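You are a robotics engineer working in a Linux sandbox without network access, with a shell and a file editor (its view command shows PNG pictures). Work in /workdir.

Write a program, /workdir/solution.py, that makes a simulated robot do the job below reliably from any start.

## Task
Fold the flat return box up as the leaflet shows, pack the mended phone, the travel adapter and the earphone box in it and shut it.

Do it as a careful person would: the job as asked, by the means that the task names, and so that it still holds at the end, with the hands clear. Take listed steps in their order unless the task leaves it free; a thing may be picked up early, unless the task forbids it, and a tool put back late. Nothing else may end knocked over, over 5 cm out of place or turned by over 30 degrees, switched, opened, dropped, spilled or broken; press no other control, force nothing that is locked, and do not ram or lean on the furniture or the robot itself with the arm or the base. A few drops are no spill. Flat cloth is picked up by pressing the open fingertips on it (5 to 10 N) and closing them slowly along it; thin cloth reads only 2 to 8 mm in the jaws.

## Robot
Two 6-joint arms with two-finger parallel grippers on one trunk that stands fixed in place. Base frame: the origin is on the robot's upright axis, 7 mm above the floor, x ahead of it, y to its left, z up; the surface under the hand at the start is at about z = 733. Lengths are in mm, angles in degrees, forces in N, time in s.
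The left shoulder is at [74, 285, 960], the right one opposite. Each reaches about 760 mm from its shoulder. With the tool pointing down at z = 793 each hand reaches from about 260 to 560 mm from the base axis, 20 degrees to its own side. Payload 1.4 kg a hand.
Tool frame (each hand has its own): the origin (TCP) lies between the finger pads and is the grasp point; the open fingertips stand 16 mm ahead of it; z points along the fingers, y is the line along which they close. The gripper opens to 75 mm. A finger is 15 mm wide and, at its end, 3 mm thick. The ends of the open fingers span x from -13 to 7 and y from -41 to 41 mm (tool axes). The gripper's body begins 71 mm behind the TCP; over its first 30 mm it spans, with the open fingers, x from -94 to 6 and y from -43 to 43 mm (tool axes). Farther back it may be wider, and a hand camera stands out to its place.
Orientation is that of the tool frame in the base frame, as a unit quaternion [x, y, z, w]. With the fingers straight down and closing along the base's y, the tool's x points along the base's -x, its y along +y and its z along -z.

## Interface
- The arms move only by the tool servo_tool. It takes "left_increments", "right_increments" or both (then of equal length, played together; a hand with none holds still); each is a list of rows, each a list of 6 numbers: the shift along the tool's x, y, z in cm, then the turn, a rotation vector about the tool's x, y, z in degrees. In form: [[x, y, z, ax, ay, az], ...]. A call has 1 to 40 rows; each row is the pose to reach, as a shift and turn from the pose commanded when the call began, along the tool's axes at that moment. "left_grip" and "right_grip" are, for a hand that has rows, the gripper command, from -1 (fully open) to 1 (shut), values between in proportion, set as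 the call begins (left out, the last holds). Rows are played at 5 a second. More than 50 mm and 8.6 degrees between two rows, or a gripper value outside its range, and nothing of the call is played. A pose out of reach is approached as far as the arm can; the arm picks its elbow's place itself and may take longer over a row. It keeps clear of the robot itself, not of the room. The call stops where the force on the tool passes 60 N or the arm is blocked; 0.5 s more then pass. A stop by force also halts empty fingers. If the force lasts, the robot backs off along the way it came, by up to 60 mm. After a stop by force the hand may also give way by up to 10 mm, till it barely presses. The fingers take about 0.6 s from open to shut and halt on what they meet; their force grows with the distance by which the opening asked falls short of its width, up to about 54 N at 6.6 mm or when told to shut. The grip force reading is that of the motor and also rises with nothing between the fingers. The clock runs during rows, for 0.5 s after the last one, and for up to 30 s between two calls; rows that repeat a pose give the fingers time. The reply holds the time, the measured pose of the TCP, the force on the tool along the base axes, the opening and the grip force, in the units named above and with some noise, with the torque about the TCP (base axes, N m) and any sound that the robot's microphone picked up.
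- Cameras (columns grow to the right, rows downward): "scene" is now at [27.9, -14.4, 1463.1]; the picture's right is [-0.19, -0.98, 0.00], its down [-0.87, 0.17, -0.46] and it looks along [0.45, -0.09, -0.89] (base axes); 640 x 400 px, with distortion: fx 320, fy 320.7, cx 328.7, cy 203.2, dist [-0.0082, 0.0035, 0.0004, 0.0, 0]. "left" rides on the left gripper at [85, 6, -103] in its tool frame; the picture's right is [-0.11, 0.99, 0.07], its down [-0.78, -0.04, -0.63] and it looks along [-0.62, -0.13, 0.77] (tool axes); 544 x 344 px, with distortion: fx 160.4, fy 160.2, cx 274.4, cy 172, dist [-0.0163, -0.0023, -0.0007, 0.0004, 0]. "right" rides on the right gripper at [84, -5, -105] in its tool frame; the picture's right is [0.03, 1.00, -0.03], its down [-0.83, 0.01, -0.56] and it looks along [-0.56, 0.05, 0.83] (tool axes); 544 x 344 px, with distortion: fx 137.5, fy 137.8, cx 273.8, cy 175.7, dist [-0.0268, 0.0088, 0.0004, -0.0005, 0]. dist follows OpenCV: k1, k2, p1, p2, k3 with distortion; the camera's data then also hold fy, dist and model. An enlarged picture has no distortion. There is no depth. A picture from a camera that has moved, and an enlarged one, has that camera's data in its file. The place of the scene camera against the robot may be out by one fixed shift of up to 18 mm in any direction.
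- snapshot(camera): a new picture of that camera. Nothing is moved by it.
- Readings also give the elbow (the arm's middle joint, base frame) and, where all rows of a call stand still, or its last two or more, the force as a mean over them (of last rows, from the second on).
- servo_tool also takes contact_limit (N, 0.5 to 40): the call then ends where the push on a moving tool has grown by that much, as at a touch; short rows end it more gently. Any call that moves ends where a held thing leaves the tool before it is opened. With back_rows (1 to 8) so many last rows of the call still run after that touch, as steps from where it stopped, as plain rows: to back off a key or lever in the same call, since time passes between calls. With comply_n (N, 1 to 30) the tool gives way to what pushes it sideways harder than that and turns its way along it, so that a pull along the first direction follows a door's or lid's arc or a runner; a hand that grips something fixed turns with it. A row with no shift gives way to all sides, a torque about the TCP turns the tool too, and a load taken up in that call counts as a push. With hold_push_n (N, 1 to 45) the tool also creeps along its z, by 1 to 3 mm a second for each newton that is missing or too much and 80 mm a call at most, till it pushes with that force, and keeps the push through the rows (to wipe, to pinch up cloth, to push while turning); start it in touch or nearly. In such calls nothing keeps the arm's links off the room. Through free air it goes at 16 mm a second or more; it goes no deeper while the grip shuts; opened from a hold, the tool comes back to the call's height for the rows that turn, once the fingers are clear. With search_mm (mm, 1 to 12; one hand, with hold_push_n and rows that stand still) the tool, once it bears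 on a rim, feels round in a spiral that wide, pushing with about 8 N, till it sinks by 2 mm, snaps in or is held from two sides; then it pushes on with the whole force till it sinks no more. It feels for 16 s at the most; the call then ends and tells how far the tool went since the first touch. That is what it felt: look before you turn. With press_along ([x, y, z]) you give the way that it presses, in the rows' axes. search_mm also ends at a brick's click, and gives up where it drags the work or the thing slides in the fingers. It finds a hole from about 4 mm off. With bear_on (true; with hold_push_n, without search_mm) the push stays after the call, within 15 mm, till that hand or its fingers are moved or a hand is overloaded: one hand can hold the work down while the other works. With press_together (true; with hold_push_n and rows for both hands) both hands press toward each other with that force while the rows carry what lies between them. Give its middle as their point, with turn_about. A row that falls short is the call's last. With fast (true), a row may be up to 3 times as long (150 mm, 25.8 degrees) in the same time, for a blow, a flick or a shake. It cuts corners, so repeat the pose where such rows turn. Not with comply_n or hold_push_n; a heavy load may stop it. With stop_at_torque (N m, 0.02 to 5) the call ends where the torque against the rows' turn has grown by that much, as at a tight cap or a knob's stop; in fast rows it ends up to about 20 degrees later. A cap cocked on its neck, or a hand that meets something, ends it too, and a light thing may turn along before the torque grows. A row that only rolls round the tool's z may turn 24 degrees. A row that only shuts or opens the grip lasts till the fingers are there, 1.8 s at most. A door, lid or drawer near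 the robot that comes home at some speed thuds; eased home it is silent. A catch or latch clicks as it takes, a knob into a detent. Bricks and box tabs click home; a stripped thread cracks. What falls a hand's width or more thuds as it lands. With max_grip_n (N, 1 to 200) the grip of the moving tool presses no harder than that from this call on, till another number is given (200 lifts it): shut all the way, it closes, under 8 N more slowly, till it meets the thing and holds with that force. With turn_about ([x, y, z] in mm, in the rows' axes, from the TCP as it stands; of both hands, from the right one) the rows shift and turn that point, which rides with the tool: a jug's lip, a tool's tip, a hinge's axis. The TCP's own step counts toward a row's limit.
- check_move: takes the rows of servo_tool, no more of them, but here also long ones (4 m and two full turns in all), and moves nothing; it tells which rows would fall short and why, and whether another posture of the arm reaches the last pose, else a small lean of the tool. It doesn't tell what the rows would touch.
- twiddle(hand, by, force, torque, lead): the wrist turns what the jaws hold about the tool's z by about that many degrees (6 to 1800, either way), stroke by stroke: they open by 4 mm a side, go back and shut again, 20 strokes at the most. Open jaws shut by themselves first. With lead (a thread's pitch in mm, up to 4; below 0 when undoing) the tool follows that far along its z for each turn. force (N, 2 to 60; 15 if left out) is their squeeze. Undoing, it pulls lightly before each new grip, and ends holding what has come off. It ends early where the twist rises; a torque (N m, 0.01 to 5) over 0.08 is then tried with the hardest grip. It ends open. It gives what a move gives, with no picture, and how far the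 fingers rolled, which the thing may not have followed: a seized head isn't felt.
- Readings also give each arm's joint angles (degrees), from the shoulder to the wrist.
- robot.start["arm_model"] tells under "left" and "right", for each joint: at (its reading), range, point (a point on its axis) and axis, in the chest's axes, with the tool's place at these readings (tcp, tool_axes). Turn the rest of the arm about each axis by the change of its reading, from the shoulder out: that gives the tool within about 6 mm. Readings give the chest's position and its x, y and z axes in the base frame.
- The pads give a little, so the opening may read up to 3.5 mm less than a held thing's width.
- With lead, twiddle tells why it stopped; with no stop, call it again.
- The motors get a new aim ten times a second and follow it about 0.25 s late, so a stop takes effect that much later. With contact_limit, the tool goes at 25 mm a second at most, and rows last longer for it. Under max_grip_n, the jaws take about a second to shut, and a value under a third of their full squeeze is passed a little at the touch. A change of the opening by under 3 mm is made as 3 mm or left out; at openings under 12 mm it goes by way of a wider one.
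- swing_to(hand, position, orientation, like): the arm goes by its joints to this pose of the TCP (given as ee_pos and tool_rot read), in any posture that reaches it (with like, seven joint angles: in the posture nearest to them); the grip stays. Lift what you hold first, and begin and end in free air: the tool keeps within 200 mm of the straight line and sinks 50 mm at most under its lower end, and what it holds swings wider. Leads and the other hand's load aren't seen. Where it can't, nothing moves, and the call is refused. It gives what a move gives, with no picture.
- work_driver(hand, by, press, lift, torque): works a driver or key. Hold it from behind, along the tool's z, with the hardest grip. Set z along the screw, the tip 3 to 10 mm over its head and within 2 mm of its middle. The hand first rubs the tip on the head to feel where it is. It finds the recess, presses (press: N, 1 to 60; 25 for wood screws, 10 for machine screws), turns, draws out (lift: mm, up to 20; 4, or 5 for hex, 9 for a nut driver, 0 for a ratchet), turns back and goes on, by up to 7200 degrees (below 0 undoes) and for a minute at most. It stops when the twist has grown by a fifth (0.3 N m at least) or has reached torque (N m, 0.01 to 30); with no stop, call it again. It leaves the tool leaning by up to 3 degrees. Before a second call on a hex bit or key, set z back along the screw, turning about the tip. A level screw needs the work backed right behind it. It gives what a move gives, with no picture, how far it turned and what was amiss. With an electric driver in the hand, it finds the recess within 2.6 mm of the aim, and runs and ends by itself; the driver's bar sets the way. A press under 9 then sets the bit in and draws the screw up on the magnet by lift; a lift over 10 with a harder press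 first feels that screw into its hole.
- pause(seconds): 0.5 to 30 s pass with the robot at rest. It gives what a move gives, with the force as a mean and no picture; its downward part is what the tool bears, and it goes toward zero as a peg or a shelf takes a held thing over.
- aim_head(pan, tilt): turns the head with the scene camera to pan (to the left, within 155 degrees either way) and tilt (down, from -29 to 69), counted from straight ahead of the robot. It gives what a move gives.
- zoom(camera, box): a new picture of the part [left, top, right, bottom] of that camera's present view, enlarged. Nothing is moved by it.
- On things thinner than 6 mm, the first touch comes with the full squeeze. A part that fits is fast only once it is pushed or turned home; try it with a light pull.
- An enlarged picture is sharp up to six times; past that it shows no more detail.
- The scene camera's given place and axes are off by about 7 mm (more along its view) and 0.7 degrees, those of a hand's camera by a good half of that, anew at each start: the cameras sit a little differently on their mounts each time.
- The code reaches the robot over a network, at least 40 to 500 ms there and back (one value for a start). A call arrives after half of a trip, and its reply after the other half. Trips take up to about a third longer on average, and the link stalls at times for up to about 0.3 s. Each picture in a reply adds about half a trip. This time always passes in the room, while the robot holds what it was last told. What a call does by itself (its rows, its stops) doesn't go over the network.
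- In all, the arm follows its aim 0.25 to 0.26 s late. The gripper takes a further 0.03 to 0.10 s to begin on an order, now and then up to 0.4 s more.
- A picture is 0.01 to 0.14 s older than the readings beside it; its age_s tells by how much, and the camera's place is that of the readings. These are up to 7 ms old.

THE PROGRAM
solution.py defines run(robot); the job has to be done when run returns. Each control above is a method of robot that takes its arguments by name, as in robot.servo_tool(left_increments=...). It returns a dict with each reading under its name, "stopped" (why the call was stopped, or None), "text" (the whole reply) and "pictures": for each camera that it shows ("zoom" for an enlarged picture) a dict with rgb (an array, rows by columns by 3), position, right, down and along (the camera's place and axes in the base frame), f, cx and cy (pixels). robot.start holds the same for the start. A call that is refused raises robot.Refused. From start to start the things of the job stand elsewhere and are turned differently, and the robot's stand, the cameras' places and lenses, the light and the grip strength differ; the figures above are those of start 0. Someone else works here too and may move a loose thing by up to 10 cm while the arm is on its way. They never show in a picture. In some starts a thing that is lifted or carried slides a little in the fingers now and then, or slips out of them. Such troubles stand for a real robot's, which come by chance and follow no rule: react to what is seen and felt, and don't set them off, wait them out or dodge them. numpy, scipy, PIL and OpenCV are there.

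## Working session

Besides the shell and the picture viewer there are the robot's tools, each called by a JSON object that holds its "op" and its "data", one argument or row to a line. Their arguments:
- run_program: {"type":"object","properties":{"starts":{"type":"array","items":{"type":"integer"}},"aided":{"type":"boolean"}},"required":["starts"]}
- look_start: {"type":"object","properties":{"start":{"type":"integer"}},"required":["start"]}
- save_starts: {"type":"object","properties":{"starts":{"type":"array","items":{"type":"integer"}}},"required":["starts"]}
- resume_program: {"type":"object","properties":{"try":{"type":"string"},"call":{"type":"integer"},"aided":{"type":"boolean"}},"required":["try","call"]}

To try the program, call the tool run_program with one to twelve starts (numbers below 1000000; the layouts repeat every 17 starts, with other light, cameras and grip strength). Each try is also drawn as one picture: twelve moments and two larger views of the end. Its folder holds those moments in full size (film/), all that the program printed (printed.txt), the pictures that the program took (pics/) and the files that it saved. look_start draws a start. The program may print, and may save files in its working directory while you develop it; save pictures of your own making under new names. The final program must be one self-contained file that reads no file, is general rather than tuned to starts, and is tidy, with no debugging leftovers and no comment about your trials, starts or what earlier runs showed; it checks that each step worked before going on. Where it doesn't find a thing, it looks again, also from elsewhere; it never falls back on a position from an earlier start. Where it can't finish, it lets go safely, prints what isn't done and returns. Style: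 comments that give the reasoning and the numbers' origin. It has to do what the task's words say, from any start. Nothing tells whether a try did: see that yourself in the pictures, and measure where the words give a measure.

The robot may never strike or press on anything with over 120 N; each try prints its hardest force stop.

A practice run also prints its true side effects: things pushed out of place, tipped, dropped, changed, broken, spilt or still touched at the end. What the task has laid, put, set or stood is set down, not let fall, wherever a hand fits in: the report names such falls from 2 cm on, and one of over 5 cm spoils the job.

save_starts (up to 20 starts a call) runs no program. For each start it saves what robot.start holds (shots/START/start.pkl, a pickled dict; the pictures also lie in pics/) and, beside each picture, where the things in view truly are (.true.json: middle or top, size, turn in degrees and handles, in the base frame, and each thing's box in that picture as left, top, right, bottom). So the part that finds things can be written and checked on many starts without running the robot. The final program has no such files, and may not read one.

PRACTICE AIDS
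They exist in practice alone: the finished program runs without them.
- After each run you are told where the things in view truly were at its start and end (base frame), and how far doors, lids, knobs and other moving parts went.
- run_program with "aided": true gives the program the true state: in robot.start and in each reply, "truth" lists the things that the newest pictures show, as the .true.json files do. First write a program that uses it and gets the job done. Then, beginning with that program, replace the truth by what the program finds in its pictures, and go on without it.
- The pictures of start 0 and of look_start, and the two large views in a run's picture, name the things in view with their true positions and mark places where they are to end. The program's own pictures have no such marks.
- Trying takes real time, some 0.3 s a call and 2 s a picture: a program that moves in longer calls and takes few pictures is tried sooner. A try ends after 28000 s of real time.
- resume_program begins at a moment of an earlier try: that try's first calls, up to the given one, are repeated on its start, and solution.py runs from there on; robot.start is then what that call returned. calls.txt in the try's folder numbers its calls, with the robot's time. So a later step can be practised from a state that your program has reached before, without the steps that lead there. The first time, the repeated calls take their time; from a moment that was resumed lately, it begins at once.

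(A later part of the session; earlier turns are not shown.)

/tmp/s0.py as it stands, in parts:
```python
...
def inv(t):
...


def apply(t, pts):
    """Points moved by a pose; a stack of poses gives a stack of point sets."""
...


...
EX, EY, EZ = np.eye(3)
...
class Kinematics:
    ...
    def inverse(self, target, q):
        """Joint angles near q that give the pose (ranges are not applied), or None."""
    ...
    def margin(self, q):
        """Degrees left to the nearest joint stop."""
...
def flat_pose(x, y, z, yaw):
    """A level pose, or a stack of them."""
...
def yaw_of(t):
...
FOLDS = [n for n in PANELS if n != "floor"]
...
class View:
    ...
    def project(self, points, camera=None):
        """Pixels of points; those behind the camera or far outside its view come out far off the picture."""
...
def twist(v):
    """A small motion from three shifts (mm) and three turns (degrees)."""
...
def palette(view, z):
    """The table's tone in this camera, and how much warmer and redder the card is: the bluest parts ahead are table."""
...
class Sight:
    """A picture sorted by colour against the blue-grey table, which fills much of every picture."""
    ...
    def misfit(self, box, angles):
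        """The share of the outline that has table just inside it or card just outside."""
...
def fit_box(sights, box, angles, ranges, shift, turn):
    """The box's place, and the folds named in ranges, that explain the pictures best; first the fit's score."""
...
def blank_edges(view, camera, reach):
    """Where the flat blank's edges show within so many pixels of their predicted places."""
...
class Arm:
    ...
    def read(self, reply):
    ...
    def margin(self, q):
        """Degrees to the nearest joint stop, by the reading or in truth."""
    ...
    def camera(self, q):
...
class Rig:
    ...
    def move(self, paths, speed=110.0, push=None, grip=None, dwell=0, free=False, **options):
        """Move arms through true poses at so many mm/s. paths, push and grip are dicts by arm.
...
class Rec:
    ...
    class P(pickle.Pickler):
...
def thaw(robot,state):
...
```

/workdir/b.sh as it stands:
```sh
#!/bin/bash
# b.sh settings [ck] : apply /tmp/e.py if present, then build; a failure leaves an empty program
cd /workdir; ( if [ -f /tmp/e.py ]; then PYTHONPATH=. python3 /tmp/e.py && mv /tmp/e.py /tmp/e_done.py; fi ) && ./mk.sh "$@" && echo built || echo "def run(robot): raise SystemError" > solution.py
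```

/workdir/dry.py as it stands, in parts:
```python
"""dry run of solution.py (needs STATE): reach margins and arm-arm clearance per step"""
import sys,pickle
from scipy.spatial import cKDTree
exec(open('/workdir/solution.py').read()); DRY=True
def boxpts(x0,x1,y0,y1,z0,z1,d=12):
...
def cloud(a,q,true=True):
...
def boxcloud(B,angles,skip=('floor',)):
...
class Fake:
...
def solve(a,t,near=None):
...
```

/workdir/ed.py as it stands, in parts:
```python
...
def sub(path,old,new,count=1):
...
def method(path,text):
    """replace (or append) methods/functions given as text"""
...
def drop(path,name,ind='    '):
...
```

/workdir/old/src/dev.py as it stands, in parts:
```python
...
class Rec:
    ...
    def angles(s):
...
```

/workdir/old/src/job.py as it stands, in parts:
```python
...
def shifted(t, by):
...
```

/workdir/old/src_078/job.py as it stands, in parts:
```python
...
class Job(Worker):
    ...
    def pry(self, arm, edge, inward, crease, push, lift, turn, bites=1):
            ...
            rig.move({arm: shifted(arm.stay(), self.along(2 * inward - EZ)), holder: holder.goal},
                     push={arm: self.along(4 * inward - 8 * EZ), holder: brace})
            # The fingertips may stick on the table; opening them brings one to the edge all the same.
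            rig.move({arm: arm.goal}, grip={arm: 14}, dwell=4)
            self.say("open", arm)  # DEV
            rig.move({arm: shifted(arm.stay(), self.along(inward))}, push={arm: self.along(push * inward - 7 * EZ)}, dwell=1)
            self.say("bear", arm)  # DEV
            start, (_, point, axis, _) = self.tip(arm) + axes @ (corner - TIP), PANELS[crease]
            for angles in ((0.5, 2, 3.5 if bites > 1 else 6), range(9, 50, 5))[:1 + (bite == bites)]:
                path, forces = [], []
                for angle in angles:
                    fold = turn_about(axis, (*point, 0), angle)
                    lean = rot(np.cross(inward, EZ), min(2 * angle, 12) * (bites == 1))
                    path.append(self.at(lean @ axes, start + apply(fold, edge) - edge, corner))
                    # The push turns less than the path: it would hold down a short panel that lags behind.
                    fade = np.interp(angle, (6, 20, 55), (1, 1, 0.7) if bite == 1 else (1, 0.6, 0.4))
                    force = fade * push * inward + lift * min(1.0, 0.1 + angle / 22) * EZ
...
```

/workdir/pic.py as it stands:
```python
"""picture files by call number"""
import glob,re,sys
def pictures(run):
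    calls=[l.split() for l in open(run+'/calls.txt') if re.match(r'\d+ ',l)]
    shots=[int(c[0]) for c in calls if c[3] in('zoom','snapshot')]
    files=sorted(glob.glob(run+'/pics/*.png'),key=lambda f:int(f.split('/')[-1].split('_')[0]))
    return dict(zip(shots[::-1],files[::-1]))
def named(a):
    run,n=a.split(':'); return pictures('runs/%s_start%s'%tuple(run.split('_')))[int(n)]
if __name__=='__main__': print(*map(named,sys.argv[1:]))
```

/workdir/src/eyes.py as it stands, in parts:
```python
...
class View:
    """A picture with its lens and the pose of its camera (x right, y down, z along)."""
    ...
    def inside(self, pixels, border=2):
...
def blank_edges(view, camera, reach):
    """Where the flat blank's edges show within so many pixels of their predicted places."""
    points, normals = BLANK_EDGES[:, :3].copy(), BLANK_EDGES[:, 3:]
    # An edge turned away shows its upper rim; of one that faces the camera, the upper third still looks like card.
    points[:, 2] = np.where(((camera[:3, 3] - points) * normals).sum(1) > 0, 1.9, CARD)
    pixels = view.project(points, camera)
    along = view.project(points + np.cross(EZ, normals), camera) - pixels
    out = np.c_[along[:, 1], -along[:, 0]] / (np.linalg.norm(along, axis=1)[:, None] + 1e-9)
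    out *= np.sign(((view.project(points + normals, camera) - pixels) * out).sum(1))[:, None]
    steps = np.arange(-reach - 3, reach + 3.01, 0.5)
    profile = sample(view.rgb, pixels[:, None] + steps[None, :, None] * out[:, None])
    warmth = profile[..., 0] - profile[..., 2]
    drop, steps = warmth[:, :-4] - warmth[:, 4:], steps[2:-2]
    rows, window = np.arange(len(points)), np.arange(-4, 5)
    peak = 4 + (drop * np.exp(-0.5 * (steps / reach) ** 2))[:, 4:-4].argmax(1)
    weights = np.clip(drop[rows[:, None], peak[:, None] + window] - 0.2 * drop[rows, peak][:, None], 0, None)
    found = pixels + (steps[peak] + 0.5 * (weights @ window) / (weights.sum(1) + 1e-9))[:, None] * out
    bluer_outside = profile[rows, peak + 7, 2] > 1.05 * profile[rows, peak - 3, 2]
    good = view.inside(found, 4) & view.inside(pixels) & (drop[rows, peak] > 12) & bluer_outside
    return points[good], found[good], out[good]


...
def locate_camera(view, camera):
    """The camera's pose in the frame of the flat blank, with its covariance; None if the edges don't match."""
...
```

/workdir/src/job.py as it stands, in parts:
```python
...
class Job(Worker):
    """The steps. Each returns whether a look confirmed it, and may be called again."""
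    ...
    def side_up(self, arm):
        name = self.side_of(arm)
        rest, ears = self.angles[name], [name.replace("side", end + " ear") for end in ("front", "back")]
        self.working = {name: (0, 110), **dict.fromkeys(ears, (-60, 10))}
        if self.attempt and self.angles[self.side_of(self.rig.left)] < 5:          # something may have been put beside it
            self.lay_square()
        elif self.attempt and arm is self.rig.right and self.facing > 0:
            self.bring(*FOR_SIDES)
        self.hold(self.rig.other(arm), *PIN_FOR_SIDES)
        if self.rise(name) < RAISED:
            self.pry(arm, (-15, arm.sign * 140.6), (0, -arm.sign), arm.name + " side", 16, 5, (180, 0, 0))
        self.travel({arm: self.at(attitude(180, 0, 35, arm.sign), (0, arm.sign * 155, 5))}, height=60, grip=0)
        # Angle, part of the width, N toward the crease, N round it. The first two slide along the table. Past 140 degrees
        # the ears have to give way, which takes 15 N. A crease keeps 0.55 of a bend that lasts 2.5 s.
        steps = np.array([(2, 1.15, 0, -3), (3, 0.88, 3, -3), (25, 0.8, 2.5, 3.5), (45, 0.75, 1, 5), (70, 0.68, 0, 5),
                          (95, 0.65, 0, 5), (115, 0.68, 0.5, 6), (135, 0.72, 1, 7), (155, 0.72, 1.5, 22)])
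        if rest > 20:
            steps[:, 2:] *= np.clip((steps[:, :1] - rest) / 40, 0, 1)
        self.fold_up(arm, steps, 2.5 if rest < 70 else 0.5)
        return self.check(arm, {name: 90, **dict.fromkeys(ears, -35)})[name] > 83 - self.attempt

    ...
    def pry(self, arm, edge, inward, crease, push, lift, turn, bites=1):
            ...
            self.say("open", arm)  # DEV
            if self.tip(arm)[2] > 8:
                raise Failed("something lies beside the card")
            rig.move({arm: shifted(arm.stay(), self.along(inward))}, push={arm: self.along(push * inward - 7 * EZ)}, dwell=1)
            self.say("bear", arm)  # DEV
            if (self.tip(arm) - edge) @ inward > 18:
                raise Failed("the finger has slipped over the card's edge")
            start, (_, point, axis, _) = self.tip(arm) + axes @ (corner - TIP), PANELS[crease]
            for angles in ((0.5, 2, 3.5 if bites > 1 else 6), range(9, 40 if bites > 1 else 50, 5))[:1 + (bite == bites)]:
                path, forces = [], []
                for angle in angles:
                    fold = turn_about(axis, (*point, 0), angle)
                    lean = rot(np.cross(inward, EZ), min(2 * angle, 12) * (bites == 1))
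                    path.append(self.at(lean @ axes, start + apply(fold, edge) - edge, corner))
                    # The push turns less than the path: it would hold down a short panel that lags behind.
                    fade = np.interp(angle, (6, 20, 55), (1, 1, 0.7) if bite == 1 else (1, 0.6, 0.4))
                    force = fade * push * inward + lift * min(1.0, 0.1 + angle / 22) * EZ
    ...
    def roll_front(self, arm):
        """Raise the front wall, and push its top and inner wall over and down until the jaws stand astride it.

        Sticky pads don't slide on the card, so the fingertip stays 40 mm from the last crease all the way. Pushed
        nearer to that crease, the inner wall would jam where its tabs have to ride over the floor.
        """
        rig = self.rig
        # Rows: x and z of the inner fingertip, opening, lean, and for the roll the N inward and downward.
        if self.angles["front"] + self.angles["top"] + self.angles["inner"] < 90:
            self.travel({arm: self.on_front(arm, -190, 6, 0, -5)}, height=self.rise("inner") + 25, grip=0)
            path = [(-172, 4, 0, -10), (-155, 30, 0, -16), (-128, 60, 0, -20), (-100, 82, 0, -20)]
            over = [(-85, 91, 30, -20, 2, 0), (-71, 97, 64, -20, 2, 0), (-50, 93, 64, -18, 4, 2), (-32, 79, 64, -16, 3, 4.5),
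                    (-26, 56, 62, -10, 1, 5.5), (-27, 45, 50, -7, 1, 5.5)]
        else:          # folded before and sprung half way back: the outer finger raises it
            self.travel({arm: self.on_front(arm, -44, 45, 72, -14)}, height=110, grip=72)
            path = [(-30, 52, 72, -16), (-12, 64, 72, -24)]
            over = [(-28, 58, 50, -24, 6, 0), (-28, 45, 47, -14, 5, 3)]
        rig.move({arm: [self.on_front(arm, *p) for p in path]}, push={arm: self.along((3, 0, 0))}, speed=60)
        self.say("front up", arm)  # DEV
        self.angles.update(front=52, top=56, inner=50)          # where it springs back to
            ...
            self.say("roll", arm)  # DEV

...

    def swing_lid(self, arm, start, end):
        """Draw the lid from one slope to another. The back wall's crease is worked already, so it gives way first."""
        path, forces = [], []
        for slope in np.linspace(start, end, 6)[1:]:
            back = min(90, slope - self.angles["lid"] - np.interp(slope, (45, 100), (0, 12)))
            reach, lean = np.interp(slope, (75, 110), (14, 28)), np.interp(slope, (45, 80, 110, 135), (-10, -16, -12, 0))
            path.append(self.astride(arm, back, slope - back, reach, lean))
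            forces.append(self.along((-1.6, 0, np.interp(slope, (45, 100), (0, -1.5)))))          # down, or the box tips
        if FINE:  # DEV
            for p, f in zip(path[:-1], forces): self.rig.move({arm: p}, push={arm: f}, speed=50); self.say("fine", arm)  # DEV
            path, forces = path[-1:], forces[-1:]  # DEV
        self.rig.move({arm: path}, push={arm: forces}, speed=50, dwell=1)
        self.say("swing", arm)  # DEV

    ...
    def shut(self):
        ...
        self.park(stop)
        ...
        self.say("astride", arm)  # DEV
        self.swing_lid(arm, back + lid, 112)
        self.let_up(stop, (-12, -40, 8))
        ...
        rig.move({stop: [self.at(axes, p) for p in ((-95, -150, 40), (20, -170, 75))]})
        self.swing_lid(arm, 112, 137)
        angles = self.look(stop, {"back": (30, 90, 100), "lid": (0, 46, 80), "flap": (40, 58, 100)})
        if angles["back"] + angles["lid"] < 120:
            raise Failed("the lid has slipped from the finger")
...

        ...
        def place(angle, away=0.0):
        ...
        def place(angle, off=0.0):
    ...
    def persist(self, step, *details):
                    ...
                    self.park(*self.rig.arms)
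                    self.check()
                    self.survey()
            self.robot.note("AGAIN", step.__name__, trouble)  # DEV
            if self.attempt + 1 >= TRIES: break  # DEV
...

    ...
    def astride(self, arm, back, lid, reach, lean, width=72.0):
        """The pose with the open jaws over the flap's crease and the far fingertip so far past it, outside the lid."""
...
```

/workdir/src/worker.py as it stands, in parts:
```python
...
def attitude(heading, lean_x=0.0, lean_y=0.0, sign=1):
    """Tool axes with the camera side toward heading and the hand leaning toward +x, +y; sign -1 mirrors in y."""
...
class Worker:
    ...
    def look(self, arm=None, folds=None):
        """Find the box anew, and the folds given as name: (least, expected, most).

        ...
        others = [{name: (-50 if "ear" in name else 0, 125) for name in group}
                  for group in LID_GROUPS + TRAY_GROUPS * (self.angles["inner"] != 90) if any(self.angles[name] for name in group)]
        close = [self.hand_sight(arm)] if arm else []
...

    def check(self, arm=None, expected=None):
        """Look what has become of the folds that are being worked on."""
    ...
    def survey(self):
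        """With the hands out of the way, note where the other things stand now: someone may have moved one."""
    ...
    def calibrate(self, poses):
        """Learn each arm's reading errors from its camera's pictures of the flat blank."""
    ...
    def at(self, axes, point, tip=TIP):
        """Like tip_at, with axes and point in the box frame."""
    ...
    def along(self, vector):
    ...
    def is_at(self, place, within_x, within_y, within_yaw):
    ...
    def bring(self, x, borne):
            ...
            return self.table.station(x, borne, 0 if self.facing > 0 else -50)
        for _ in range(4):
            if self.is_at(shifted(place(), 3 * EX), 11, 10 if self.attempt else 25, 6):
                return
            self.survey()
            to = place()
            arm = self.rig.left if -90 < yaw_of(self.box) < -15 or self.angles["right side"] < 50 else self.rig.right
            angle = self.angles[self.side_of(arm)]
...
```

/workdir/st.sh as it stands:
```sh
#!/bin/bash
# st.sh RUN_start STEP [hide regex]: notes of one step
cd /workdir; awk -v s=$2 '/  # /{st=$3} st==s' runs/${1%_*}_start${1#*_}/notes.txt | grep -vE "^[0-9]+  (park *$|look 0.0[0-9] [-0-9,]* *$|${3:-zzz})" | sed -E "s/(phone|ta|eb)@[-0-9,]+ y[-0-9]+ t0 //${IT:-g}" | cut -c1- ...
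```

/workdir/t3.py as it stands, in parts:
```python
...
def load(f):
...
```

View /workdir/pics/a.png

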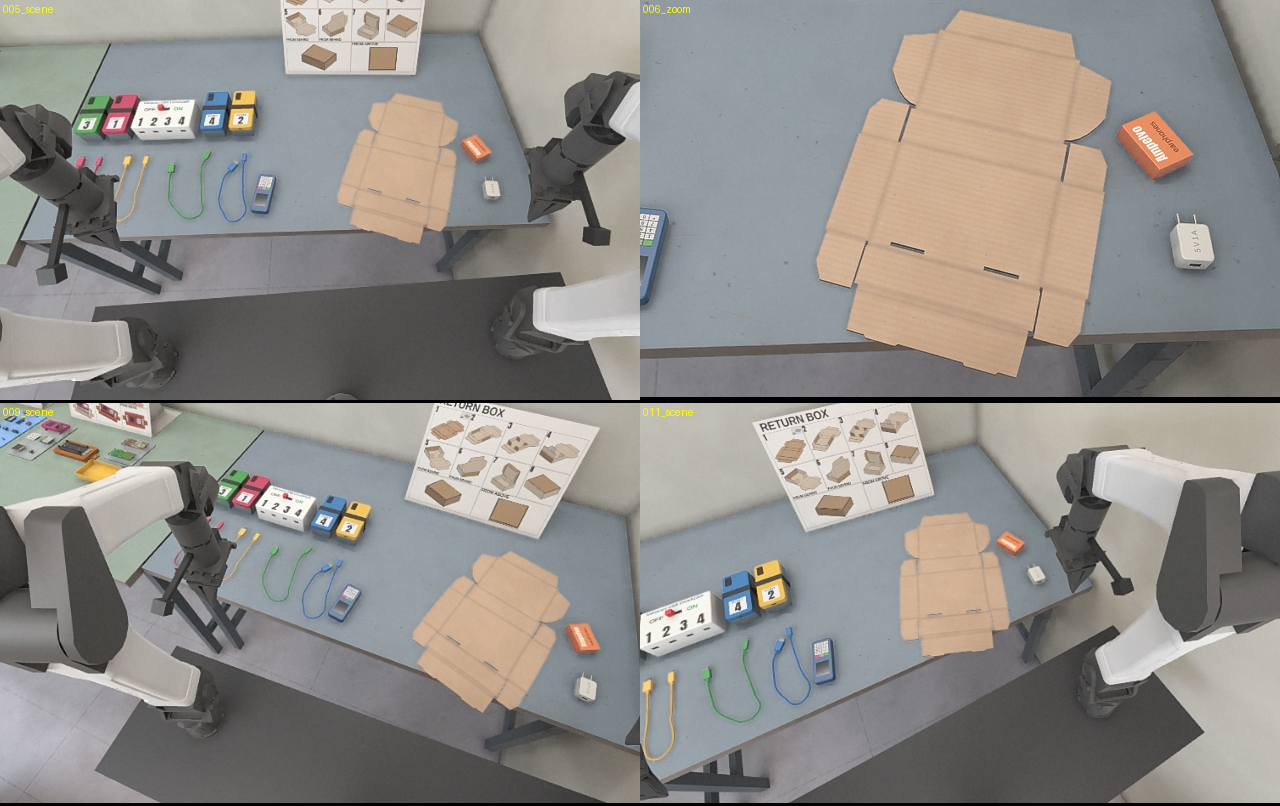

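```bash
cd /workdir && cat t3.py | head -20; cat > /tmp/f.py <<'E'
from t3 import *
import glob
fs=sorted(glob.glob('runs/101_start53/pics/*.png')); fs=[f for f in fs if 'scene' in f or 'zoom' in f]; print([f.split('/')[-1] for f in fs])
v=load('runs/101_start53/pics/005_scene.png'); pal=palette(v,740); print(pal); s=Sight(v,*pal)
fits=[fit_box([s],flat_pose(430,-32,740,yaw),{}, {},220,55) for yaw in (0,90,180,270)]
for f in fits: print(round(f[0]),np.round(f[1][:3,3]),round(yaw_of(f[1]),1),s.misfit(f[1],{}))
box=max(fits,key=lambda f:f[0])[1]
z=load('runs/101_start53/pics/006_zoom.png'); cam=inv(box)@z.pose
for reach in (10,8,5,3,2,2):
    points,found,out=blank_edges(z,cam,reach)
    def residuals(m): return ((z.project(points,cam@twist(m))-found)*out).sum(1)
    for _ in range(3):
        r=residuals(np.zeros(6)); j=np.stack([(residuals(0.01*e)-r)/0.01 for e in np.eye(6)],1); w=1/(1+(4*r/reach)**2); n=j.T@(j*w[:,None]); cam=cam@twist(-np.linalg.solve(n+0.01*reach**2*np.eye(6),j.T@(w*r)))
    print(reach,len(points),np.median(abs(r)),z.rgb.shape)
E
PYTHONPATH=. python3 /tmp/f.py
```

```text
import sys,pickle,json,glob,time
exec(''.join(open(f'/workdir/src/{n}.py').read() for n in 'kin model eyes table'.split()))
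np.set_printoptions(precision=1,suppress=True,linewidth=200)
def load(f):
    d=json.load(open(f[:-4]+'.json')); d['rgb']=cv2.imread(f)[...,::-1]; return View(d)
if __name__=='__main__':
  out=[]
  for n in (19,24,27):
    v=load(f'runs/047_start{n}/pics/003_scene.png'); pal=palette(v,738)
    S=Sight(v,*pal); t0=time.time()
    B=max([fit_box([S],flat_pose(430,-50,740,y),{},{},220,55) for y in (0,90,180,270)],key=lambda r:r[0])[1]
    T=Table(S,B); st=[T.station(*a) for a in((430,-40),(430,-205),(322,60),(420,-100))]; print(st,time.time()-t0); t0=time.time()
    im=np.ascontiguousarray(np.dstack([S.from_above(v.rgb[...,c],740) for c in(2,1,0)])); im[T.top==0]*=.5; im[T.taken]=(0,0,255); im=cv2.resize(im,None,fx=1.4,fy=1.4)
    for p in T.route(B,st[0]):
        o=apply(p,[(*q,0) for q in _both_halves([(293,80),(240,128),(120,141),(-128,141),(-177,88)])]); cv2.polylines(im,[np.int32((o[:,1::-1]-PLAN[0,0,1::-1])/CELL*1.4)],True,(0,255,0))
    out.append(im[::-1,::-1]); print(time.time()-t0); t0=time.time()
    for it in(PHONE,ADAPTER,EARPHONES):
        for f in('003_scene','005_zoom','006_zoom'):
            m,p=Sight(load(f'runs/047_start{n}/pics/{f}.png'),*pal).find_item(it,740,T.top>0); print('%.2f'%m,np.int32(p[:2,3]),int(yaw_of(p)),end=' | ')
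        print(it.name)Traceback (most recent call last):
  File "/tmp/f.py", line 1, in <module>
    from t3 import *
  File "/workdir/t3.py", line 2, in <module>
    exec(''.join(open(f'/workdir/src/{n}.py').read() for n in 'kin model eyes table'.split()))
    ~~~~^^^^^^^^^^^^^^^^^^^^^^^^^^^^^^^^^^^^^^^^^^^^^^^^^^^^^^^^^^^^^^^^^^^^^^^^^^^^^^^^^^^^^^
  File "<string>", line 7, in <module>
ModuleNotFoundError: No module named 'cv2'
```

```bash
cd /workdir && echo $PYTHONPATH; cp /tmp/f.py f.py; python3 f.py
```

```text
['000_scene.png', '005_scene.png', '006_zoom.png', '009_scene.png', '011_scene.png', '012_zoom.png', '016_zoom.png', '017_zoom.png']
(array([-0.1,  0. ,  5. ], dtype=float32), np.float32(0.56251246), np.float32(0.2873761))
12636 [ 489. -211.  740.] -21.4 0.0151492016683519
10686 [ 575. -252.  740.] 144.9 0.40667358299415596
11928 [ 592. -251.  740.] 160.0 0.18066071905356604
11106 [ 488. -205.  740.] -35.1 0.33807627831015385
10 17 0.4863870286179768 (397, 640, 3)
8 17 0.5150842345706094 (397, 640, 3)
5 18 0.2879644758184776 (397, 640, 3)
3 24 0.49315135922520814 (397, 640, 3)
2 21 0.14669050620334323 (397, 640, 3)
2 18 0.1511691051839042 (397, 640, 3)
```

```bash
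cd /workdir && cat > f2.py <<'E'
from t3 import *
for run in sorted(glob.glob('runs/101_*')+glob.glob('runs/094_*')):
    out=[]
    for cam in('scene','left','right'):
        fs=sorted(glob.glob(run+'/pics/*_%s.png'%cam),key=lambda f:int(f.split('/')[-1].split('_')[0]))
        from pic import pictures
        fs=[f for n,f in sorted(pictures(run).items()) if cam in f]
        if not fs: continue
        v=load(fs[0]); pal=palette(v,750); s=Sight(v,*pal)
        out+= [cam[0],np.median(v.rgb[s.table>.9],0).astype(int),np.median(v.rgb[s.card>.9],0).astype(int),'%.2f'%pal[1]]
    print(run[5:],*out)
E
python3 f2.py
```

```text
094_start21 s [139 147 164] [162 132 109] 0.54 l [120 129 141] [137 109  83] 0.60 r [149 150 176] [182 141 112] 0.61
094_start27 s [115 121 122] [161 129  93] 0.57 l [121 113 119] [167 120  85] 0.61 r [104 109 124] [156 122  91] 0.65
094_start34 s [ 97 110 119] [124 106  72] 0.69 l [ 96 101 112] [134 105  76] 0.66 r [83 96 91] [119 107  65] 0.65
094_start35 s [ 94 103 101] [125 106  72] 0.58 l [120 127 133] [147 120  80] 0.66 r [ 86 102 102] [110  97  66] 0.61
094_start36 s [110 119 122] [129  98  75] 0.60 l [118 129 135] [133 104  84] 0.55 r [105 109 109] [133  99  72] 0.61
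094_start39 s [110 118 118] [130 109  70] 0.63 l [112 110 110] [119  94  57] 0.63 r [89 96 90] [105  89  53] 0.63
101_start52 s [151 153 150] [179 134  88] 0.65 l [141 136 140] [164 111  77] 0.65 r [179 176 171] [203 140  88] 0.70
101_start53 s [121 131 138] [190 152 121] 0.56
101_start56 s [155 164 172] [183 149  96] 0.71 l [166 169 190] [189 139  90] 0.79 r [148 151 164] [176 136  90] 0.71
101_start57 s [155 176 186] [170 152 109] 0.60 l [157 163 174] [161 138 103] 0.51 r [140 154 175] [147 132 104] 0.52
101_start58 s [166 182 185] [180 160 112] 0.56 l [147 159 165] [148 126  86] 0.61 r [150 154 173] [152 122  91] 0.61
101_start59 s [153 162 159] [195 160 111] 0.58 l [170 165 181] [234 175 122] 0.68 r [141 141 145] [196 155 108] 0.60
101_start61 s [133 138 148] [180 138  96] 0.69 l [106 110 117] [147 110  84] 0.61 r [109 123 135] [158 131  96] 0.65
101_start66 s [152 144 167] [176 132 102] 0.61 l [147 158 186] [165 140 102] 0.66 r [142 140 166] [175 135 107] 0.60
```

```bash
cd /workdir && ./st.sh 101_57 0 | grep -E "left|right|blank"; ./st.sh 101_57 1; ./st.sh 101_61 2 | head -12;  ./st.sh 101_56 2 | head -14; grep -h "pinch r -[0-9],-[89]" -A1 runs/101_*/notes.txt | grep -v "^--" | sed -E 's/ (rs|rbe|rfe)=[0-9]+//g' | paste - - | cut -c1-130
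```

```text
5 blank 431,-122,774 22 off -1,15,33
11 left [11.0,0.9,0.9] [-0.7,-0.1,0.1,-7.0,-0.3,0.8,-21.0,18.3,68.7]
18 right [19.8,1.7,0.2] [1.3,0.6,0.0,1.5,3.6,-0.9,19.0,13.6,37.7]
32 blank 432,-4,776 0 off -2,15,35
48 left [0.9,1.2,0.4,0.3,1.6,1.5,0.9,1.2] [-1.1,-0.1,0.1,-3.4,-1.0,0.6,-17.8,10.8,35.0]
65 right [0.4,1.6,0.6,0.9,1.1,4.6,0.6,1.7] [1.6,-0.2,-0.4,4.0,3.9,-0.7,17.0,15.6,31.2]
67  # 1 side_up 432,-4,-1
70  hold r -32,-31,-3 F 3,-1,27 BOX 2,3,0 
75  open l -17,146,-2 F -3,5,10 w13 
76  bear l -16,142,-1 F -3,18,8 w13 
77  lift l -15,127,3 F 4,12,-2 w13 ls=7 BOX -2,-16,-1 
78  lift l -13,54,60 F 0,1,-1 w14 ls=29 BOX -2,-16,-1 
80  let go l -17,73,71 F 2,-1,0 w14 BOX -2,-16,-1 
82  up l -7,55,1 F -3,6,16 BOX -2,-16,-1 
83  folded l -7,55,1 F -3,6,15 BOX -2,-16,-1 
83 AT side_up:1151 fold_up:1695
88  park BOX -2,-16,-1 
89  look 0.00 -1,0,0 ls 32/30 lfe 1/0 lbe 2/0
90 AGAIN side_up the finger has slipped off the card
93  hold r -32,-32,-3 F 3,-2,28 
96  up l -1,55,18 F -1,7,19 ls=152 lfe=-44 lbe=-44 
97  folded l -1,53,13 F -1,6,17 ls=161 lfe=-78 lbe=-78 
98  free l -2,148,33 F 2,0,-1 ls=91 lfe=-42 lbe=-42 
100  look 0.01 -1,0,-1 ls 93/91 lfe -44/-42 lbe -42/-42
86  # 2 side_up 435,-31,179
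90  hold l -32,29,-4 F -2,-2,26 
95  open r -17,-142,0 F 1,3,10 w13 BOX 1,-6,0 
96  bear r -17,-137,1 F 3,17,11 w14 BOX 1,-7,0 
97  lift r -19,-126,5 F -3,11,0 w13 ls=6 BOX 3,-18,0 
98  lift r -20,-70,51 F 2,3,-2 w14 ls=83 BOX 4,-20,0 
100  let go r -23,-90,63 F -1,0,0 w14 ls=46 BOX 4,-19,0 
102  up r -2,-72,0 F 1,8,16 ls=89 BOX 4,-19,0 
103  folded r -2,-72,0 F 1,7,16 BOX 4,-19,0 
103 AT side_up:1151 fold_up:1695
108  park ls=50 BOX 4,-38,4 
109 LOOK! 0.23 1,18,-5 ls 75/50 lfe 10/0 lbe -7/0
87  # 2 side_up 429,-13,1
91  hold l -36,31,-7 F 3,2,28 
96  open r -18,-145,0 F -1,-5,9 w13 
97  bear r -17,-141,1 F -3,-16,9 w13 
98  lift r -16,-140,6 F 1,-15,-1 w12 rs=4 
99  lift r -17,-59,61 F -1,0,0 w14 rs=32 
101  let go r -20,-78,73 F 2,1,0 w14 
103  up r -4,-70,13 F -2,-9,21 rs=141 rfe=-11 rbe=-11 
104  folded r -4,-69,12 F 1,-8,19 rs=145 rfe=-25 rbe=-25 
105  free r 1,-147,37 F 0,1,-1 rs=82 rfe=-9 rbe=-9 
107  look 0.01 2,0,0 rs 82/82 rfe -9/-9 rbe -8/-9
107 AGAIN side_up it did not hold
109  up r -3,-61,17 F 1,-7,20 rs=147 rfe=-28 rbe=-28 
110  folded r -3,-60,14 F 2,-7,18 rs=153 rfe=-50 rbe=-50 
161  pinch r -1,-92,29 F -2,-1,2 w2 	162  brought r -2,-94,30 F 2,1,4 w2 BOX -5,-11,-1 
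196  pinch r -2,-93,24 F -1,-1,0 w2 BOX 3,-7,-1 	198  brought r -5,-95,24 F -1,1,4 w2 BOX -3,-15,-2 
207  pinch r -2,-93,24 F 0,0,0 w2 BOX 4,-10,-2 	210  brought r -5,-96,24 F 0,-1,5 w2 BOX 0,-18,-2 
219  pinch r -3,-92,21 F -2,0,0 w2 BOX 2,-9,-2 	221  brought r -6,-94,21 F 1,0,4 w2 BOX -1,-14,-2 
230  pinch r -1,-92,26 F -1,-1,0 w2 BOX 3,-10,-1 	233  brought r -4,-95,26 F 0,-3,6 w2 BOX -1,-16,-2 
209  pinch r -1,-90,30 F -1,-1,1 w2 top=16 	210  brought r -1,-92,34 F -3,-2,1 w2 back=-4 rock=3 BOX 3,-1,1 
148  pinch r -2,-91,26 F -1,0,0 w2 	149  brought r -4,-91,26 F -3,0,3 w2 BOX -5,0,0 
127  pinch r -2,-91,26 F 1,0,1 w2 BOX 4,0,-1 	128  brought r 1,90,28 F 0,0,1 w2 BOX 5,-4,-1 ta@250,-156,10 y58 t0 
249  pinch r -4,-90,25 F -1,0,2 w2 	250  brought r -4,-91,25 F 1,-1,7 w2 
332  pinch r -2,-90,28 F 0,0,0 w2 	333  brought r -4,-92,27 F 0,0,3 w2 
359  pinch r -3,-92,27 F 0,-1,0 w2 	360  brought r -3,-95,27 F 2,1,4 w2 
498  pinch r -2,-90,28 F 1,1,2 w2 BOX -4,3,-1 phone@36,11,12 y91 t0 ta@-25,53,14 y94 t0 	499  brought r -2,-89,29 F -1,-1,1 w2 BOX
201  pinch r -2,-90,27 F 0,0,0 w2 	202  brought r -5,-89,28 F -1,0,2 w2 
298  pinch r -3,-90,30 F -1,0,1 w2 	299  brought r -6,-90,30 F -1,0,1 w2 BOX -3,1,0 
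```

```bash
cd /workdir && cat > f.py <<'E'
import pickle,glob,numpy as np
for run in sorted(glob.glob('runs/101_*')+glob.glob('runs/094_*')):
    T={}
    for name,k,r,n in pickle.load(open(run+'/log.pkl','rb'))[:12]:
        for t in r.get('truth') or []: T.setdefault(t['name'],t)
    print(run[5:],*[T[n]['size'] for n in('flat return box','flat return box left side','mended phone','travel adapter','earphone box') if n in T], [l for l in open(run+'/notes.txt') if 'blank' in l and 'off' in l][-1:])
E
python3 f.py; for r in runs/101_*; do grep -hE "^[0-9]+ (left|right) \[" $r/notes.txt | tail -2 | cut -d' ' -f4 | paste - -; done
```

```text
[-0.5,0.0,0.1,-0.8,2.0,1.0,1.7,-4.8,1.3]	[1.0,-0.5,0.2,1.6,0.7,1.9,21.6,-2.8,1.1]
[-0.3,-0.1,-0.4,2.9,1.5,-2.6,-1.4,4.7,11.1]	[-0.1,-0.4,0.0,3.8,-0.1,-1.0,7.9,10.1,13.1]
[-1.1,-0.1,0.1,-3.4,-1.0,0.6,-17.8,10.8,35.0]	[1.6,-0.2,-0.4,4.0,3.9,-0.7,17.0,15.6,31.2]
[-0.3,-0.4,0.1,-0.6,0.6,2.7,-7.4,-7.0,10.5]	[0.1,-0.2,0.4,-1.1,-0.6,-1.8,-2.7,-6.9,12.9]
[0.5,-0.5,-0.0,-1.7,1.2,-1.5,-7.7,-13.4,28.3]	[-0.5,-0.4,0.3,-1.1,-0.6,1.3,-2.7,-10.5,26.9]
[0.1,-0.3,0.0,2.2,1.3,-1.4,19.2,3.2,-3.9]	[0.4,-0.9,0.8,-2.7,2.0,-1.9,6.0,11.1,1.2]
[0.1,0.1,-0.0,1.0,0.0,0.8,9.9,-5.1,6.0]	[-0.4,-0.4,0.5,-3.0,0.4,-0.7,-5.4,-3.0,9.3]Traceback (most recent call last):
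  File "/workdir/f.py", line 6, in <module>
    print(run[5:],*[T[n]['size'] for n in('flat return box','flat return box left side','mended phone','travel adapter','earphone box') if n in T], [l for l in open(run+'/notes.txt') if 'blank' in l and 'off' in l][-1:])
                    ~~~~^^^^^^^^
KeyError: 'size'
```

```bash
cd /workdir && cat > f.py <<'E'
import pickle,glob,numpy as np
for run in sorted(glob.glob('runs/101_*')+glob.glob('runs/094_*')):
    T={}
    for name,k,r,n in pickle.load(open(run+'/log.pkl','rb'))[:6]:
        for t in r.get('truth') or []: T.setdefault(t['name'],t)
    d=lambda a,b:np.linalg.norm(np.subtract(T['flat return box '+a]['centre'],T['flat return box '+b]['centre'])).round(1)
    print(run[5:],d('left side','right side'),d('inner wall','lid flap'),end=' | ')
print(T['travel adapter'])
E
python3 f.py; cat > /tmp/e.py <<'E'
from ed import *
J,W,T,Y='src/job.py','src/worker.py','src/table.py','src/eyes.py'
sub(Y,'''    bluer_outside = profile[rows, peak + 7, 2] > 1.05 * profile[rows, peak - 3, 2]
    good = view.inside(found, 4) & view.inside(pixels) & (drop[rows, peak] > 12) & bluer_outside
''','''    # The card shows 0.55 to 0.95 of the table's blue; where a dark finger hides it, there is less blue outside.
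    unhidden = profile[rows, peak + 7, 2] > 0.88 * profile[rows, peak - 3, 2]
    good = view.inside(found, 4) & view.inside(pixels) & (drop[rows, peak] > 12) & unhidden
''')
sub(W,'''TRAY_GROUPS * (self.angles["inner"] != 90) if''','''TRAY_GROUPS * int(self.angles["inner"] != 90) if''')
sub(J,"range(9, 40 if bites > 1 else 50, 5))[:1","range(9, 50, 5))[:1")
sub(J,"[(-85, 91, 30, -20, 2, 0), (-71, 97, 64, -20, 2, 0), (-50, 93, 64, -18, 4, 2), (-32, 79,","[(-85, 89, 30, -20, 2, 0), (-69, 94, 64, -20, 3, 0), (-47, 89, 64, -18, 4, 2), (-31, 77,")
sub(J,'''                    self.check()
                    self.survey()
''','''                    if self.table:
                        self.check()
                        self.survey()
''')
sub(J,'''16, 5, (180, 0, 0))
''','''16, 5, (180, 0, 0))
            self.look(None, {name: (0, 25, 70)})          # on a slippery table the card gives way
''')
E
./b.sh ""; cat > f.py <<'E'
exec(''.join(open('src/'+n+'.py').read() for n in 'kin model eyes table arm worker job dev'.split()))
import json,glob,sys
from pic import pictures
np.set_printoptions(precision=1,suppress=True,linewidth=200)
def load(f):
    d=json.load(open(f[:-4]+'.json')); d['rgb']=cv2.imread(f)[...,::-1]; return View(d)
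class R: truth={}; n=0; note=print
for run in sys.argv[1:]:
    exec(open(glob.glob(run+'/ck_01*')[0]).read()); J,_=thaw(R,STATE); P=pictures(run)
    first=max(int(l.split()[0]) for l in open(run+'/notes.txt') if ' blank ' in l)
    for arm in J.rig.arms:
        e0=arm.errors.copy(); arm.sightings=[]; c=[]
        for n,f in sorted(P.items()):
            if first<n<R.n and arm.name in f:
                v=load(f); v.q=arm.kin.inverse(v.given@inv(arm.mount),arm.solve(v.given@inv(arm.mount),np.array([-30*arm.sign,60,80,60,0,0.])*0+arm.q)); v.pose=arm.camera(v.q); cam=inv(J.box)@v.pose
                found=locate_camera(v,cam)
                if found: arm.sightings.append((v.q,J.box@found[0],found[1])); c.append(len(blank_edges(v,found[0],2)[0]))
        print(run[5:],arm.name[0],c,arm.calibrate(),arm.errors[:9],e0[:9])
E
python3 f.py runs/101_start57 runs/101_start52 runs/101_start66
```

```text
builtTraceback (most recent call last):
  File "/workdir/f.py", line 7, in <module>
    print(run[5:],d('left side','right side'),d('inner wall','lid flap'),end=' | ')
                                              ~^^^^^^^^^^^^^^^^^^^^^^^^^
  File "/workdir/f.py", line 6, in <lambda>
    d=lambda a,b:np.linalg.norm(np.subtract(T['flat return box '+a]['centre'],T['flat return box '+b]['centre'])).round(1)
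                                                                              ~^^^^^^^^^^^^^^^^^^^^^^
KeyError: 'flat return box lid flap'
Traceback (most recent call last):
  File "/workdir/f.py", line 15, in <module>
    v=load(f); v.q=arm.kin.inverse(v.given@inv(arm.mount),arm.solve(v.given@inv(arm.mount),np.array([-30*arm.sign,60,80,60,0,0.])*0+arm.q)); v.pose=arm.camera(v.q); cam=inv(J.box)@v.pose
                   ~~~~~~~~~~~~~~~^^^^^^^^^^^^^^^^^^^^^^^^^^^^^^^^^^^^^^^^^^^^^^^^^^^^^^^^^^^^^^^^^^^^^^^^^^^^^^^^^^^^^^^^^^^^^^^^^^^^^^^^^
  File "<string>", line 109, in inverse
ValueError: non-broadcastable output operand with shape () doesn't match the broadcast shape (6,)
```

```bash
cd /workdir && python3 - <<'E'
import re
s=open('f.py').read()
s=re.sub(r"v\.q=arm.kin.inverse\(.*?arm\.q\)\);","arm.read([r for _,_,r,m in L if m<=n and 'left_ee_pos' in r][-1]); v.q=arm.kin.inverse(v.given@inv(arm.mount),arm.q);",s)
s=s.replace("P=pictures(run)","P=pictures(run); L=pickle.load(open(run+'/log.pkl','rb')); T={t['name']:t for l in L[:60] for t in l[2].get('truth') or []}; print(np.linalg.norm(np.subtract(*[T['flat return box %s side'%a]['centre'] for a in('left','right')])))")
open('recal.py','w').write(s)
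E
python3 recal.py runs/101_start57 runs/101_start52 runs/101_start66
```

```text
232.1055794245369
101_start57 l [260, 210, 321, 213, 215, 209, 260, 197] [0.8 1.2 0.4 0.3 1.5 1.4 0.9 1.2] [ -1.1  -0.1   0.1  -3.5  -1.    0.6 -17.8  11.   35.6] [ -1.1  -0.1   0.1  -3.4  -1.    0.6 -17.8  10.8  35. ]
101_start57 r [255, 194, 311, 190, 207, 190, 251, 166] [0.4 1.4 0.6 0.9 1.1 4.7 0.7 1.5] [ 1.7 -0.1 -0.5  4.   3.9 -0.7 16.8 15.5 31. ] [ 1.6 -0.2 -0.4  4.   3.9 -0.7 17.  15.6 31.2]
232.0
101_start52 l [243, 227, 318, 198, 225, 172, 237, 185] [1.2 1.8 0.4 0.5 1.4 1.6 1.1 1.2] [-0.5  0.   0.1 -0.8  2.   1.1  2.9 -4.7  1.3] [-0.5  0.   0.1 -0.8  2.   1.   1.7 -4.8  1.3]
101_start52 r [296, 238, 325, 272, 219, 223, 324, 243] [0.5 1.1 0.4 0.6 1.3 1.2 0.7 0.5] [ 1.1 -0.5  0.2  1.8  0.7  2.  22.7 -2.5  0.3] [ 1.  -0.5  0.2  1.6  0.7  1.9 21.6 -2.8  1.1]
232.03448019637082
101_start66 l [292, 249, 351, 271, 220, 230, 320, 226] [1.2 1.6 0.3 0.5 1.4 1.2 1.2 0.9] [ 0.1  0.1 -0.   1.   0.   0.7 10.5 -5.1  6. ] [ 0.1  0.1 -0.   1.   0.   0.8  9.9 -5.1  6. ]
101_start66 r [277, 212, 327, 225, 203, 193, 305, 189] [0.9 1.  0.2 0.3 1.5 1.2 0.5 0.6] [-0.4 -0.3  0.5 -3.   0.4 -0.7 -4.8 -3.4  9.9] [-0.4 -0.4  0.5 -3.   0.4 -0.7 -5.4 -3.   9.3]
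```

```bash
cd /workdir && cat > var.sh <<'E'
#!/bin/bash
# var.sh "[steps]" 'old=>new' ... : dry run of a variant of solution.py
cd /workdir; st=$1; shift; f=$(mktemp -p /tmp --suffix=.py); python3 - "$f" "$@" <<'P'
import sys
s=open('solution.py').read()
for a in sys.argv[2:]:
    o,n=a.split('=>'); assert o in s,o; s=s.replace(o,n)
open(sys.argv[1],'w').write(s)
P
echo "$* :: $(SOL=$f python3 dry.py "$st" ${LAY:-0} | tail -n +2 | sed -E 's/ box [0-9]+//' | grep -E "margin|hands|wrists|plate|cannot" | tr -s ' \n' ' ')" | sed -E 's/[^:]*=>//' | cut -c1-${W:-330}
E
chmod +x var.sh; sed -i "s#exec(open('/workdir/solution.py').read())#import os; exec(open(os.environ.get('SOL','/workdir/solution.py')).read())#" dry.py
export LIM=45; ./var.sh "[7]" '(-176, 54)=>(-176, 54)' & ./var.sh "[7]" '(-176, 54)=>(-174, 14)' & ./var.sh "[7]" '(18, -5, 125=>(18, -30, 125' & wait
```

```text
(-174, 14) ::  7 open wrists 22 plate 41 7 bear wrists 11 7 lift wrists 5 7 bitten wrists 23 plate 43 7 open wrists 29 7 bear wrists 11 7 lift wrists 5 7 lift wrists 4 7 let go wrists 5 7 hold wrists 18 7 front up plate 35 7 roll wrists 41 7 roll wrists 38 7 roll wrists 36 7 roll hands 42 wrists 34 7 roll hands 39 wrists 36 7 ro
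(-176, 54) ::  7 open plate 39 7 bear wrists 38 7 lift wrists 33 7 bitten plate 42 7 bear wrists 38 7 lift wrists 33 7 lift wrists 34 7 let go wrists 40 7 front up plate 35 7 roll wrists 41 7 roll wrists 38 7 roll wrists 36 7 roll hands 42 wrists 34 7 roll hands 39 wrists 36 7 roll hands 43 wrists 42 7 roll hands 43 wrists 41 7 
(18, -30, 125 ::  7 open wrists 41 plate 39 7 bear wrists 22 7 lift wrists 18 7 bitten wrists 38 plate 42 7 open wrists 41 7 bear wrists 22 7 lift wrists 19 7 lift wrists 17 7 let go wrists 23 7 hold wrists 41 7 front up plate 35 7 roll wrists 41 7 roll wrists 38 7 roll wrists 36 7 roll hands 42 wrists 34 7 roll hands 39 wrists 
```

```bash
cd /workdir && export LIM=36 W=200; nproc; for p in "25, -45, 125, 5, 38" "25, -45, 110, 12, 38" "25, -45, 140, 12, 38" "40, -45, 125, 15, 34" "40, -45, 100, 20, 34" "40, -45, 140, 20, 30"; do ./var.sh "[7]" "(18, -5, 125, 5, 28)=>($p)" & done; wait
```

```text
2
(25, -45, 110, 12, 38) ::  7 bear wrists 36 7 lift wrists 24 7 bear wrists 36 7 lift wrists 24 7 lift wrists 27 7 front up plate 35 7 roll wrists 36 7 roll wrists 34 7 roll wrists 36 7 squeeze wrists 
(25, -45, 140, 12, 38) ::  7 lift wrists 34 7 lift wrists 34 7 front up plate 35 7 roll wrists 36 7 roll wrists 34 7 roll wrists 36 7 squeeze wrists 35 7 press wrists 19 7 off hands 30 
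(25, -45, 125, 5, 38) ::  7 bear wrists 34 7 lift wrists 23 7 bear wrists 34 7 lift wrists 23 7 lift wrists 26 7 let go wrists 36 7 front up plate 35 7 roll wrists 36 7 roll wrists 34 7 roll wrists 36
(40, -45, 100, 20, 34) ::  7 lift wrists 28 7 lift wrists 28 7 lift wrists 32 7 front up plate 35 7 roll wrists 36 7 roll wrists 34 7 roll wrists 36 7 squeeze wrists 35 7 press wrists 19 7 off hands 3
(40, -45, 125, 15, 34) ::  7 lift wrists 31 7 lift wrists 31 7 lift wrists 36 7 front up plate 35 7 roll wrists 36 7 roll wrists 34 7 roll wrists 36 7 squeeze wrists 35 7 press wrists 19 7 off hands 3
(40, -45, 140, 20, 30) ::  7 front up plate 35 7 roll wrists 36 7 roll wrists 34 7 roll wrists 36 7 squeeze wrists 35 7 press wrists 19 7 off hands 30 
```

```bash
cd /workdir && cat > /tmp/e.py <<'E'
from ed import *
J,W,T,Y='src/job.py','src/worker.py','src/table.py','src/eyes.py'
sub(J,"(18, -5, 125, 5, 28)","(20, -48, 140, 14, 38)")
sub(W,'''        for _ in range(4):
            if self.is_at(shifted(place(), 3 * EX), 11, 10 if self.attempt else 25, 6):
                return
            self.survey()
            to = place()
''','''        to = self.box
        for _ in range(4):
            if self.is_at(shifted(place(), 3 * EX), 11, 15 if self.attempt else 25, 6):
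                return
            self.survey()
            to = shifted(place(), np.clip((to - self.box)[:3, 3], -15, 15))          # allow for what the last move missed by
''')
method(J,'''    def swing_lid(self, arm, start, end):
        """Draw the lid from one slope to another. The back wall's crease is worked already, so it gives way first."""
        path, forces = [], []
        for slope in np.linspace(start, end, 11)[1:]:
            back = min(90, slope - self.angles["lid"] - np.interp(slope, (45, 100), (0, 12)))
            reach, lean = np.interp(slope, (75, 110), (14, 28)), np.interp(slope, (45, 80, 110, 135, 152), (-10, -16, -12, 6, 16))
            path.append(self.astride(arm, back, slope - back, reach, lean))
            forces.append(self.along((-1.6, 0, np.interp(slope, (45, 100), (0, -1.5)))))          # down, or the box tips
        self.rig.move({arm: path}, push={arm: forces}, speed=50, dwell=1)
        self.say("swing", arm)  # DEV
''')
sub(J,"back + lid, 112)","back + lid, 152)")
sub(J,"        self.swing_lid(arm, 112, 137)\n","")
sub(J,'"lid": (0, 46, 80)','"lid": (0, 60, 85)')
sub(J,'angles["lid"] < 120','angles["lid"] < 130')
E
./b.sh ""; export LIM=36 W=200; ./var.sh "[7]" & (export LIM=45; for p in "-79, 58, -14" "-79, 45, -14" "-79, 58, -20" "-79, 75, -14"; do ./var.sh "[12,16]" "-79, 58, -14=>$p"; done ) ; wait
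```

```text
built
 ::  7 lift wrists 32 7 lift wrists 32 7 front up plate 35 7 roll wrists 36 7 roll wrists 34 7 roll wrists 36 7 squeeze wrists 35 7 press wrists 19 7 off hands 30 
-79, 58, -14 ::  12 hold plate 32 12 behind flap plate 32 12 lid up plate 32 12 pinch plate 32 12 flap plate 32 12 flap free plate 32 16 park plate 32 16 stop plate 23 16 astride plate 23 16 swing han
-79, 45, -14 ::  12 hold plate 32 12 behind flap plate 32 12 lid up plate 32 12 pinch plate 32 12 flap plate 32 12 flap free plate 32 16 park plate 32 16 stop plate 20 16 astride plate 20 16 swing han
-79, 58, -20 ::  12 hold plate 32 12 behind flap plate 32 12 lid up plate 32 12 pinch plate 32 12 flap plate 32 12 flap free plate 32 16 park plate 32 16 stop plate 14 16 astride plate 17 16 swing han
-79, 75, -14 ::  12 hold plate 32 12 behind flap plate 32 12 lid up plate 32 12 pinch plate 32 12 flap plate 32 12 flap free plate 32 16 park plate 32 16 stop plate 30 16 astride plate 30 16 swing han
```

```bash
cd /workdir && cat > f.py <<'E'
from dry import *
J=Job(Fake(0)); J.box=flat_pose(425,-10,740,0); L,R=J.rig.arms
for x,h,lean,ly in((-79,58,-14,37),(-79,45,-14,37),(-79,58,-22,37),(-79,75,-22,37),(-79,90,-25,37),(-79,30,-5,45),(-79,110,-25,37),(-79,20,0,55)):
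    R.width=0; q=R.reach(J.at(attitude(h,lean,ly,-1),(x,-5,2)),R.q); B=np.vstack(cloud(R,q)); K=cKDTree(B); out=[]
    for slope,ln,w in((112,-12,72),(125,0,72),(137,6,72),(145,12,72),(152,16,72),(152,25,72),(152,25,50),(152,25,30)):
        L.width=w; A=np.vstack(cloud(L,L.reach(J.astride(L,90,slope-90,28,ln,w),L.q))); out.append('%d'%K.query(A)[0].min())
    C=boxcloud(J.box,{**dict.fromkeys(FOLDS,90),'lid':62,'flap':58}); far=B[np.linalg.norm(B-apply(J.box,(x,-5,2)),axis=1)>45]
    print((x,h,lean,ly),*out,'| box %.0f'%cKDTree(C).query(far)[0].min(),'table %.0f'%(far[:,2].min()-740),'plate %.0f'%np.hypot(np.maximum(B[:,0]-145,0),np.maximum(abs(B[:,2]-885)-15,0)).min(),'margin %.0f'%R.margin(q))
E
python3 f.py
```

```text
(-79, 58, -14, 37) 57 43 28 21 14 20 31 42 | box 1 table 27 plate 43 margin 36
(-79, 45, -14, 37) 62 53 40 33 26 34 41 48 | box 1 table 25 plate 38 margin 32
(-79, 58, -22, 37) 68 55 40 32 24 34 42 52 | box 3 table 23 plate 28 margin 31
(-79, 75, -22, 37) 54 37 21 13 8 15 25 39 | box 2 table 25 plate 39 margin 34
(-79, 90, -25, 37) 37 20 7 3 3 5 11 29 | box 3 table 21 plate 40 margin 34
(-79, 30, -5, 45) 67 60 49 44 37 46 50 53 | box 2 table 21 plate 53 margin 15
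(-79, 110, -25, 37) 15 13 6 3 2 2 4 7 | box 1 table 14 plate 52 margin 35
(-79, 20, 0, 55) 77 75 66 60 55 64 64 64 | box 2 table 8 plate 63 margin 4
```

```bash
cd /workdir && cat > /tmp/e.py <<'E'
from ed import *
J,W,T,Y='src/job.py','src/worker.py','src/table.py','src/eyes.py'
sub(J,"(-10, -16, -12, 6, 16)","(-10, -16, -12, 6, 22)")
sub(J,"-79, 58, -14","-79, 45, -15")
E
ls runs/101_start61/ck_1[3-6]* runs/101_start5*/ck_07*; ./b.sh "" runs/101_start61/ck_16_457.txt
```

```text
runs/101_start52/ck_07_138.txt
runs/101_start56/ck_07_148.txt
runs/101_start57/ck_07_155.txt
runs/101_start58/ck_07_142.txt
runs/101_start59/ck_07_142.txt
runs/101_start61/ck_13_353.txt
runs/101_start61/ck_14_396.txt
runs/101_start61/ck_15_430.txt
runs/101_start61/ck_16_457.txt
built
```

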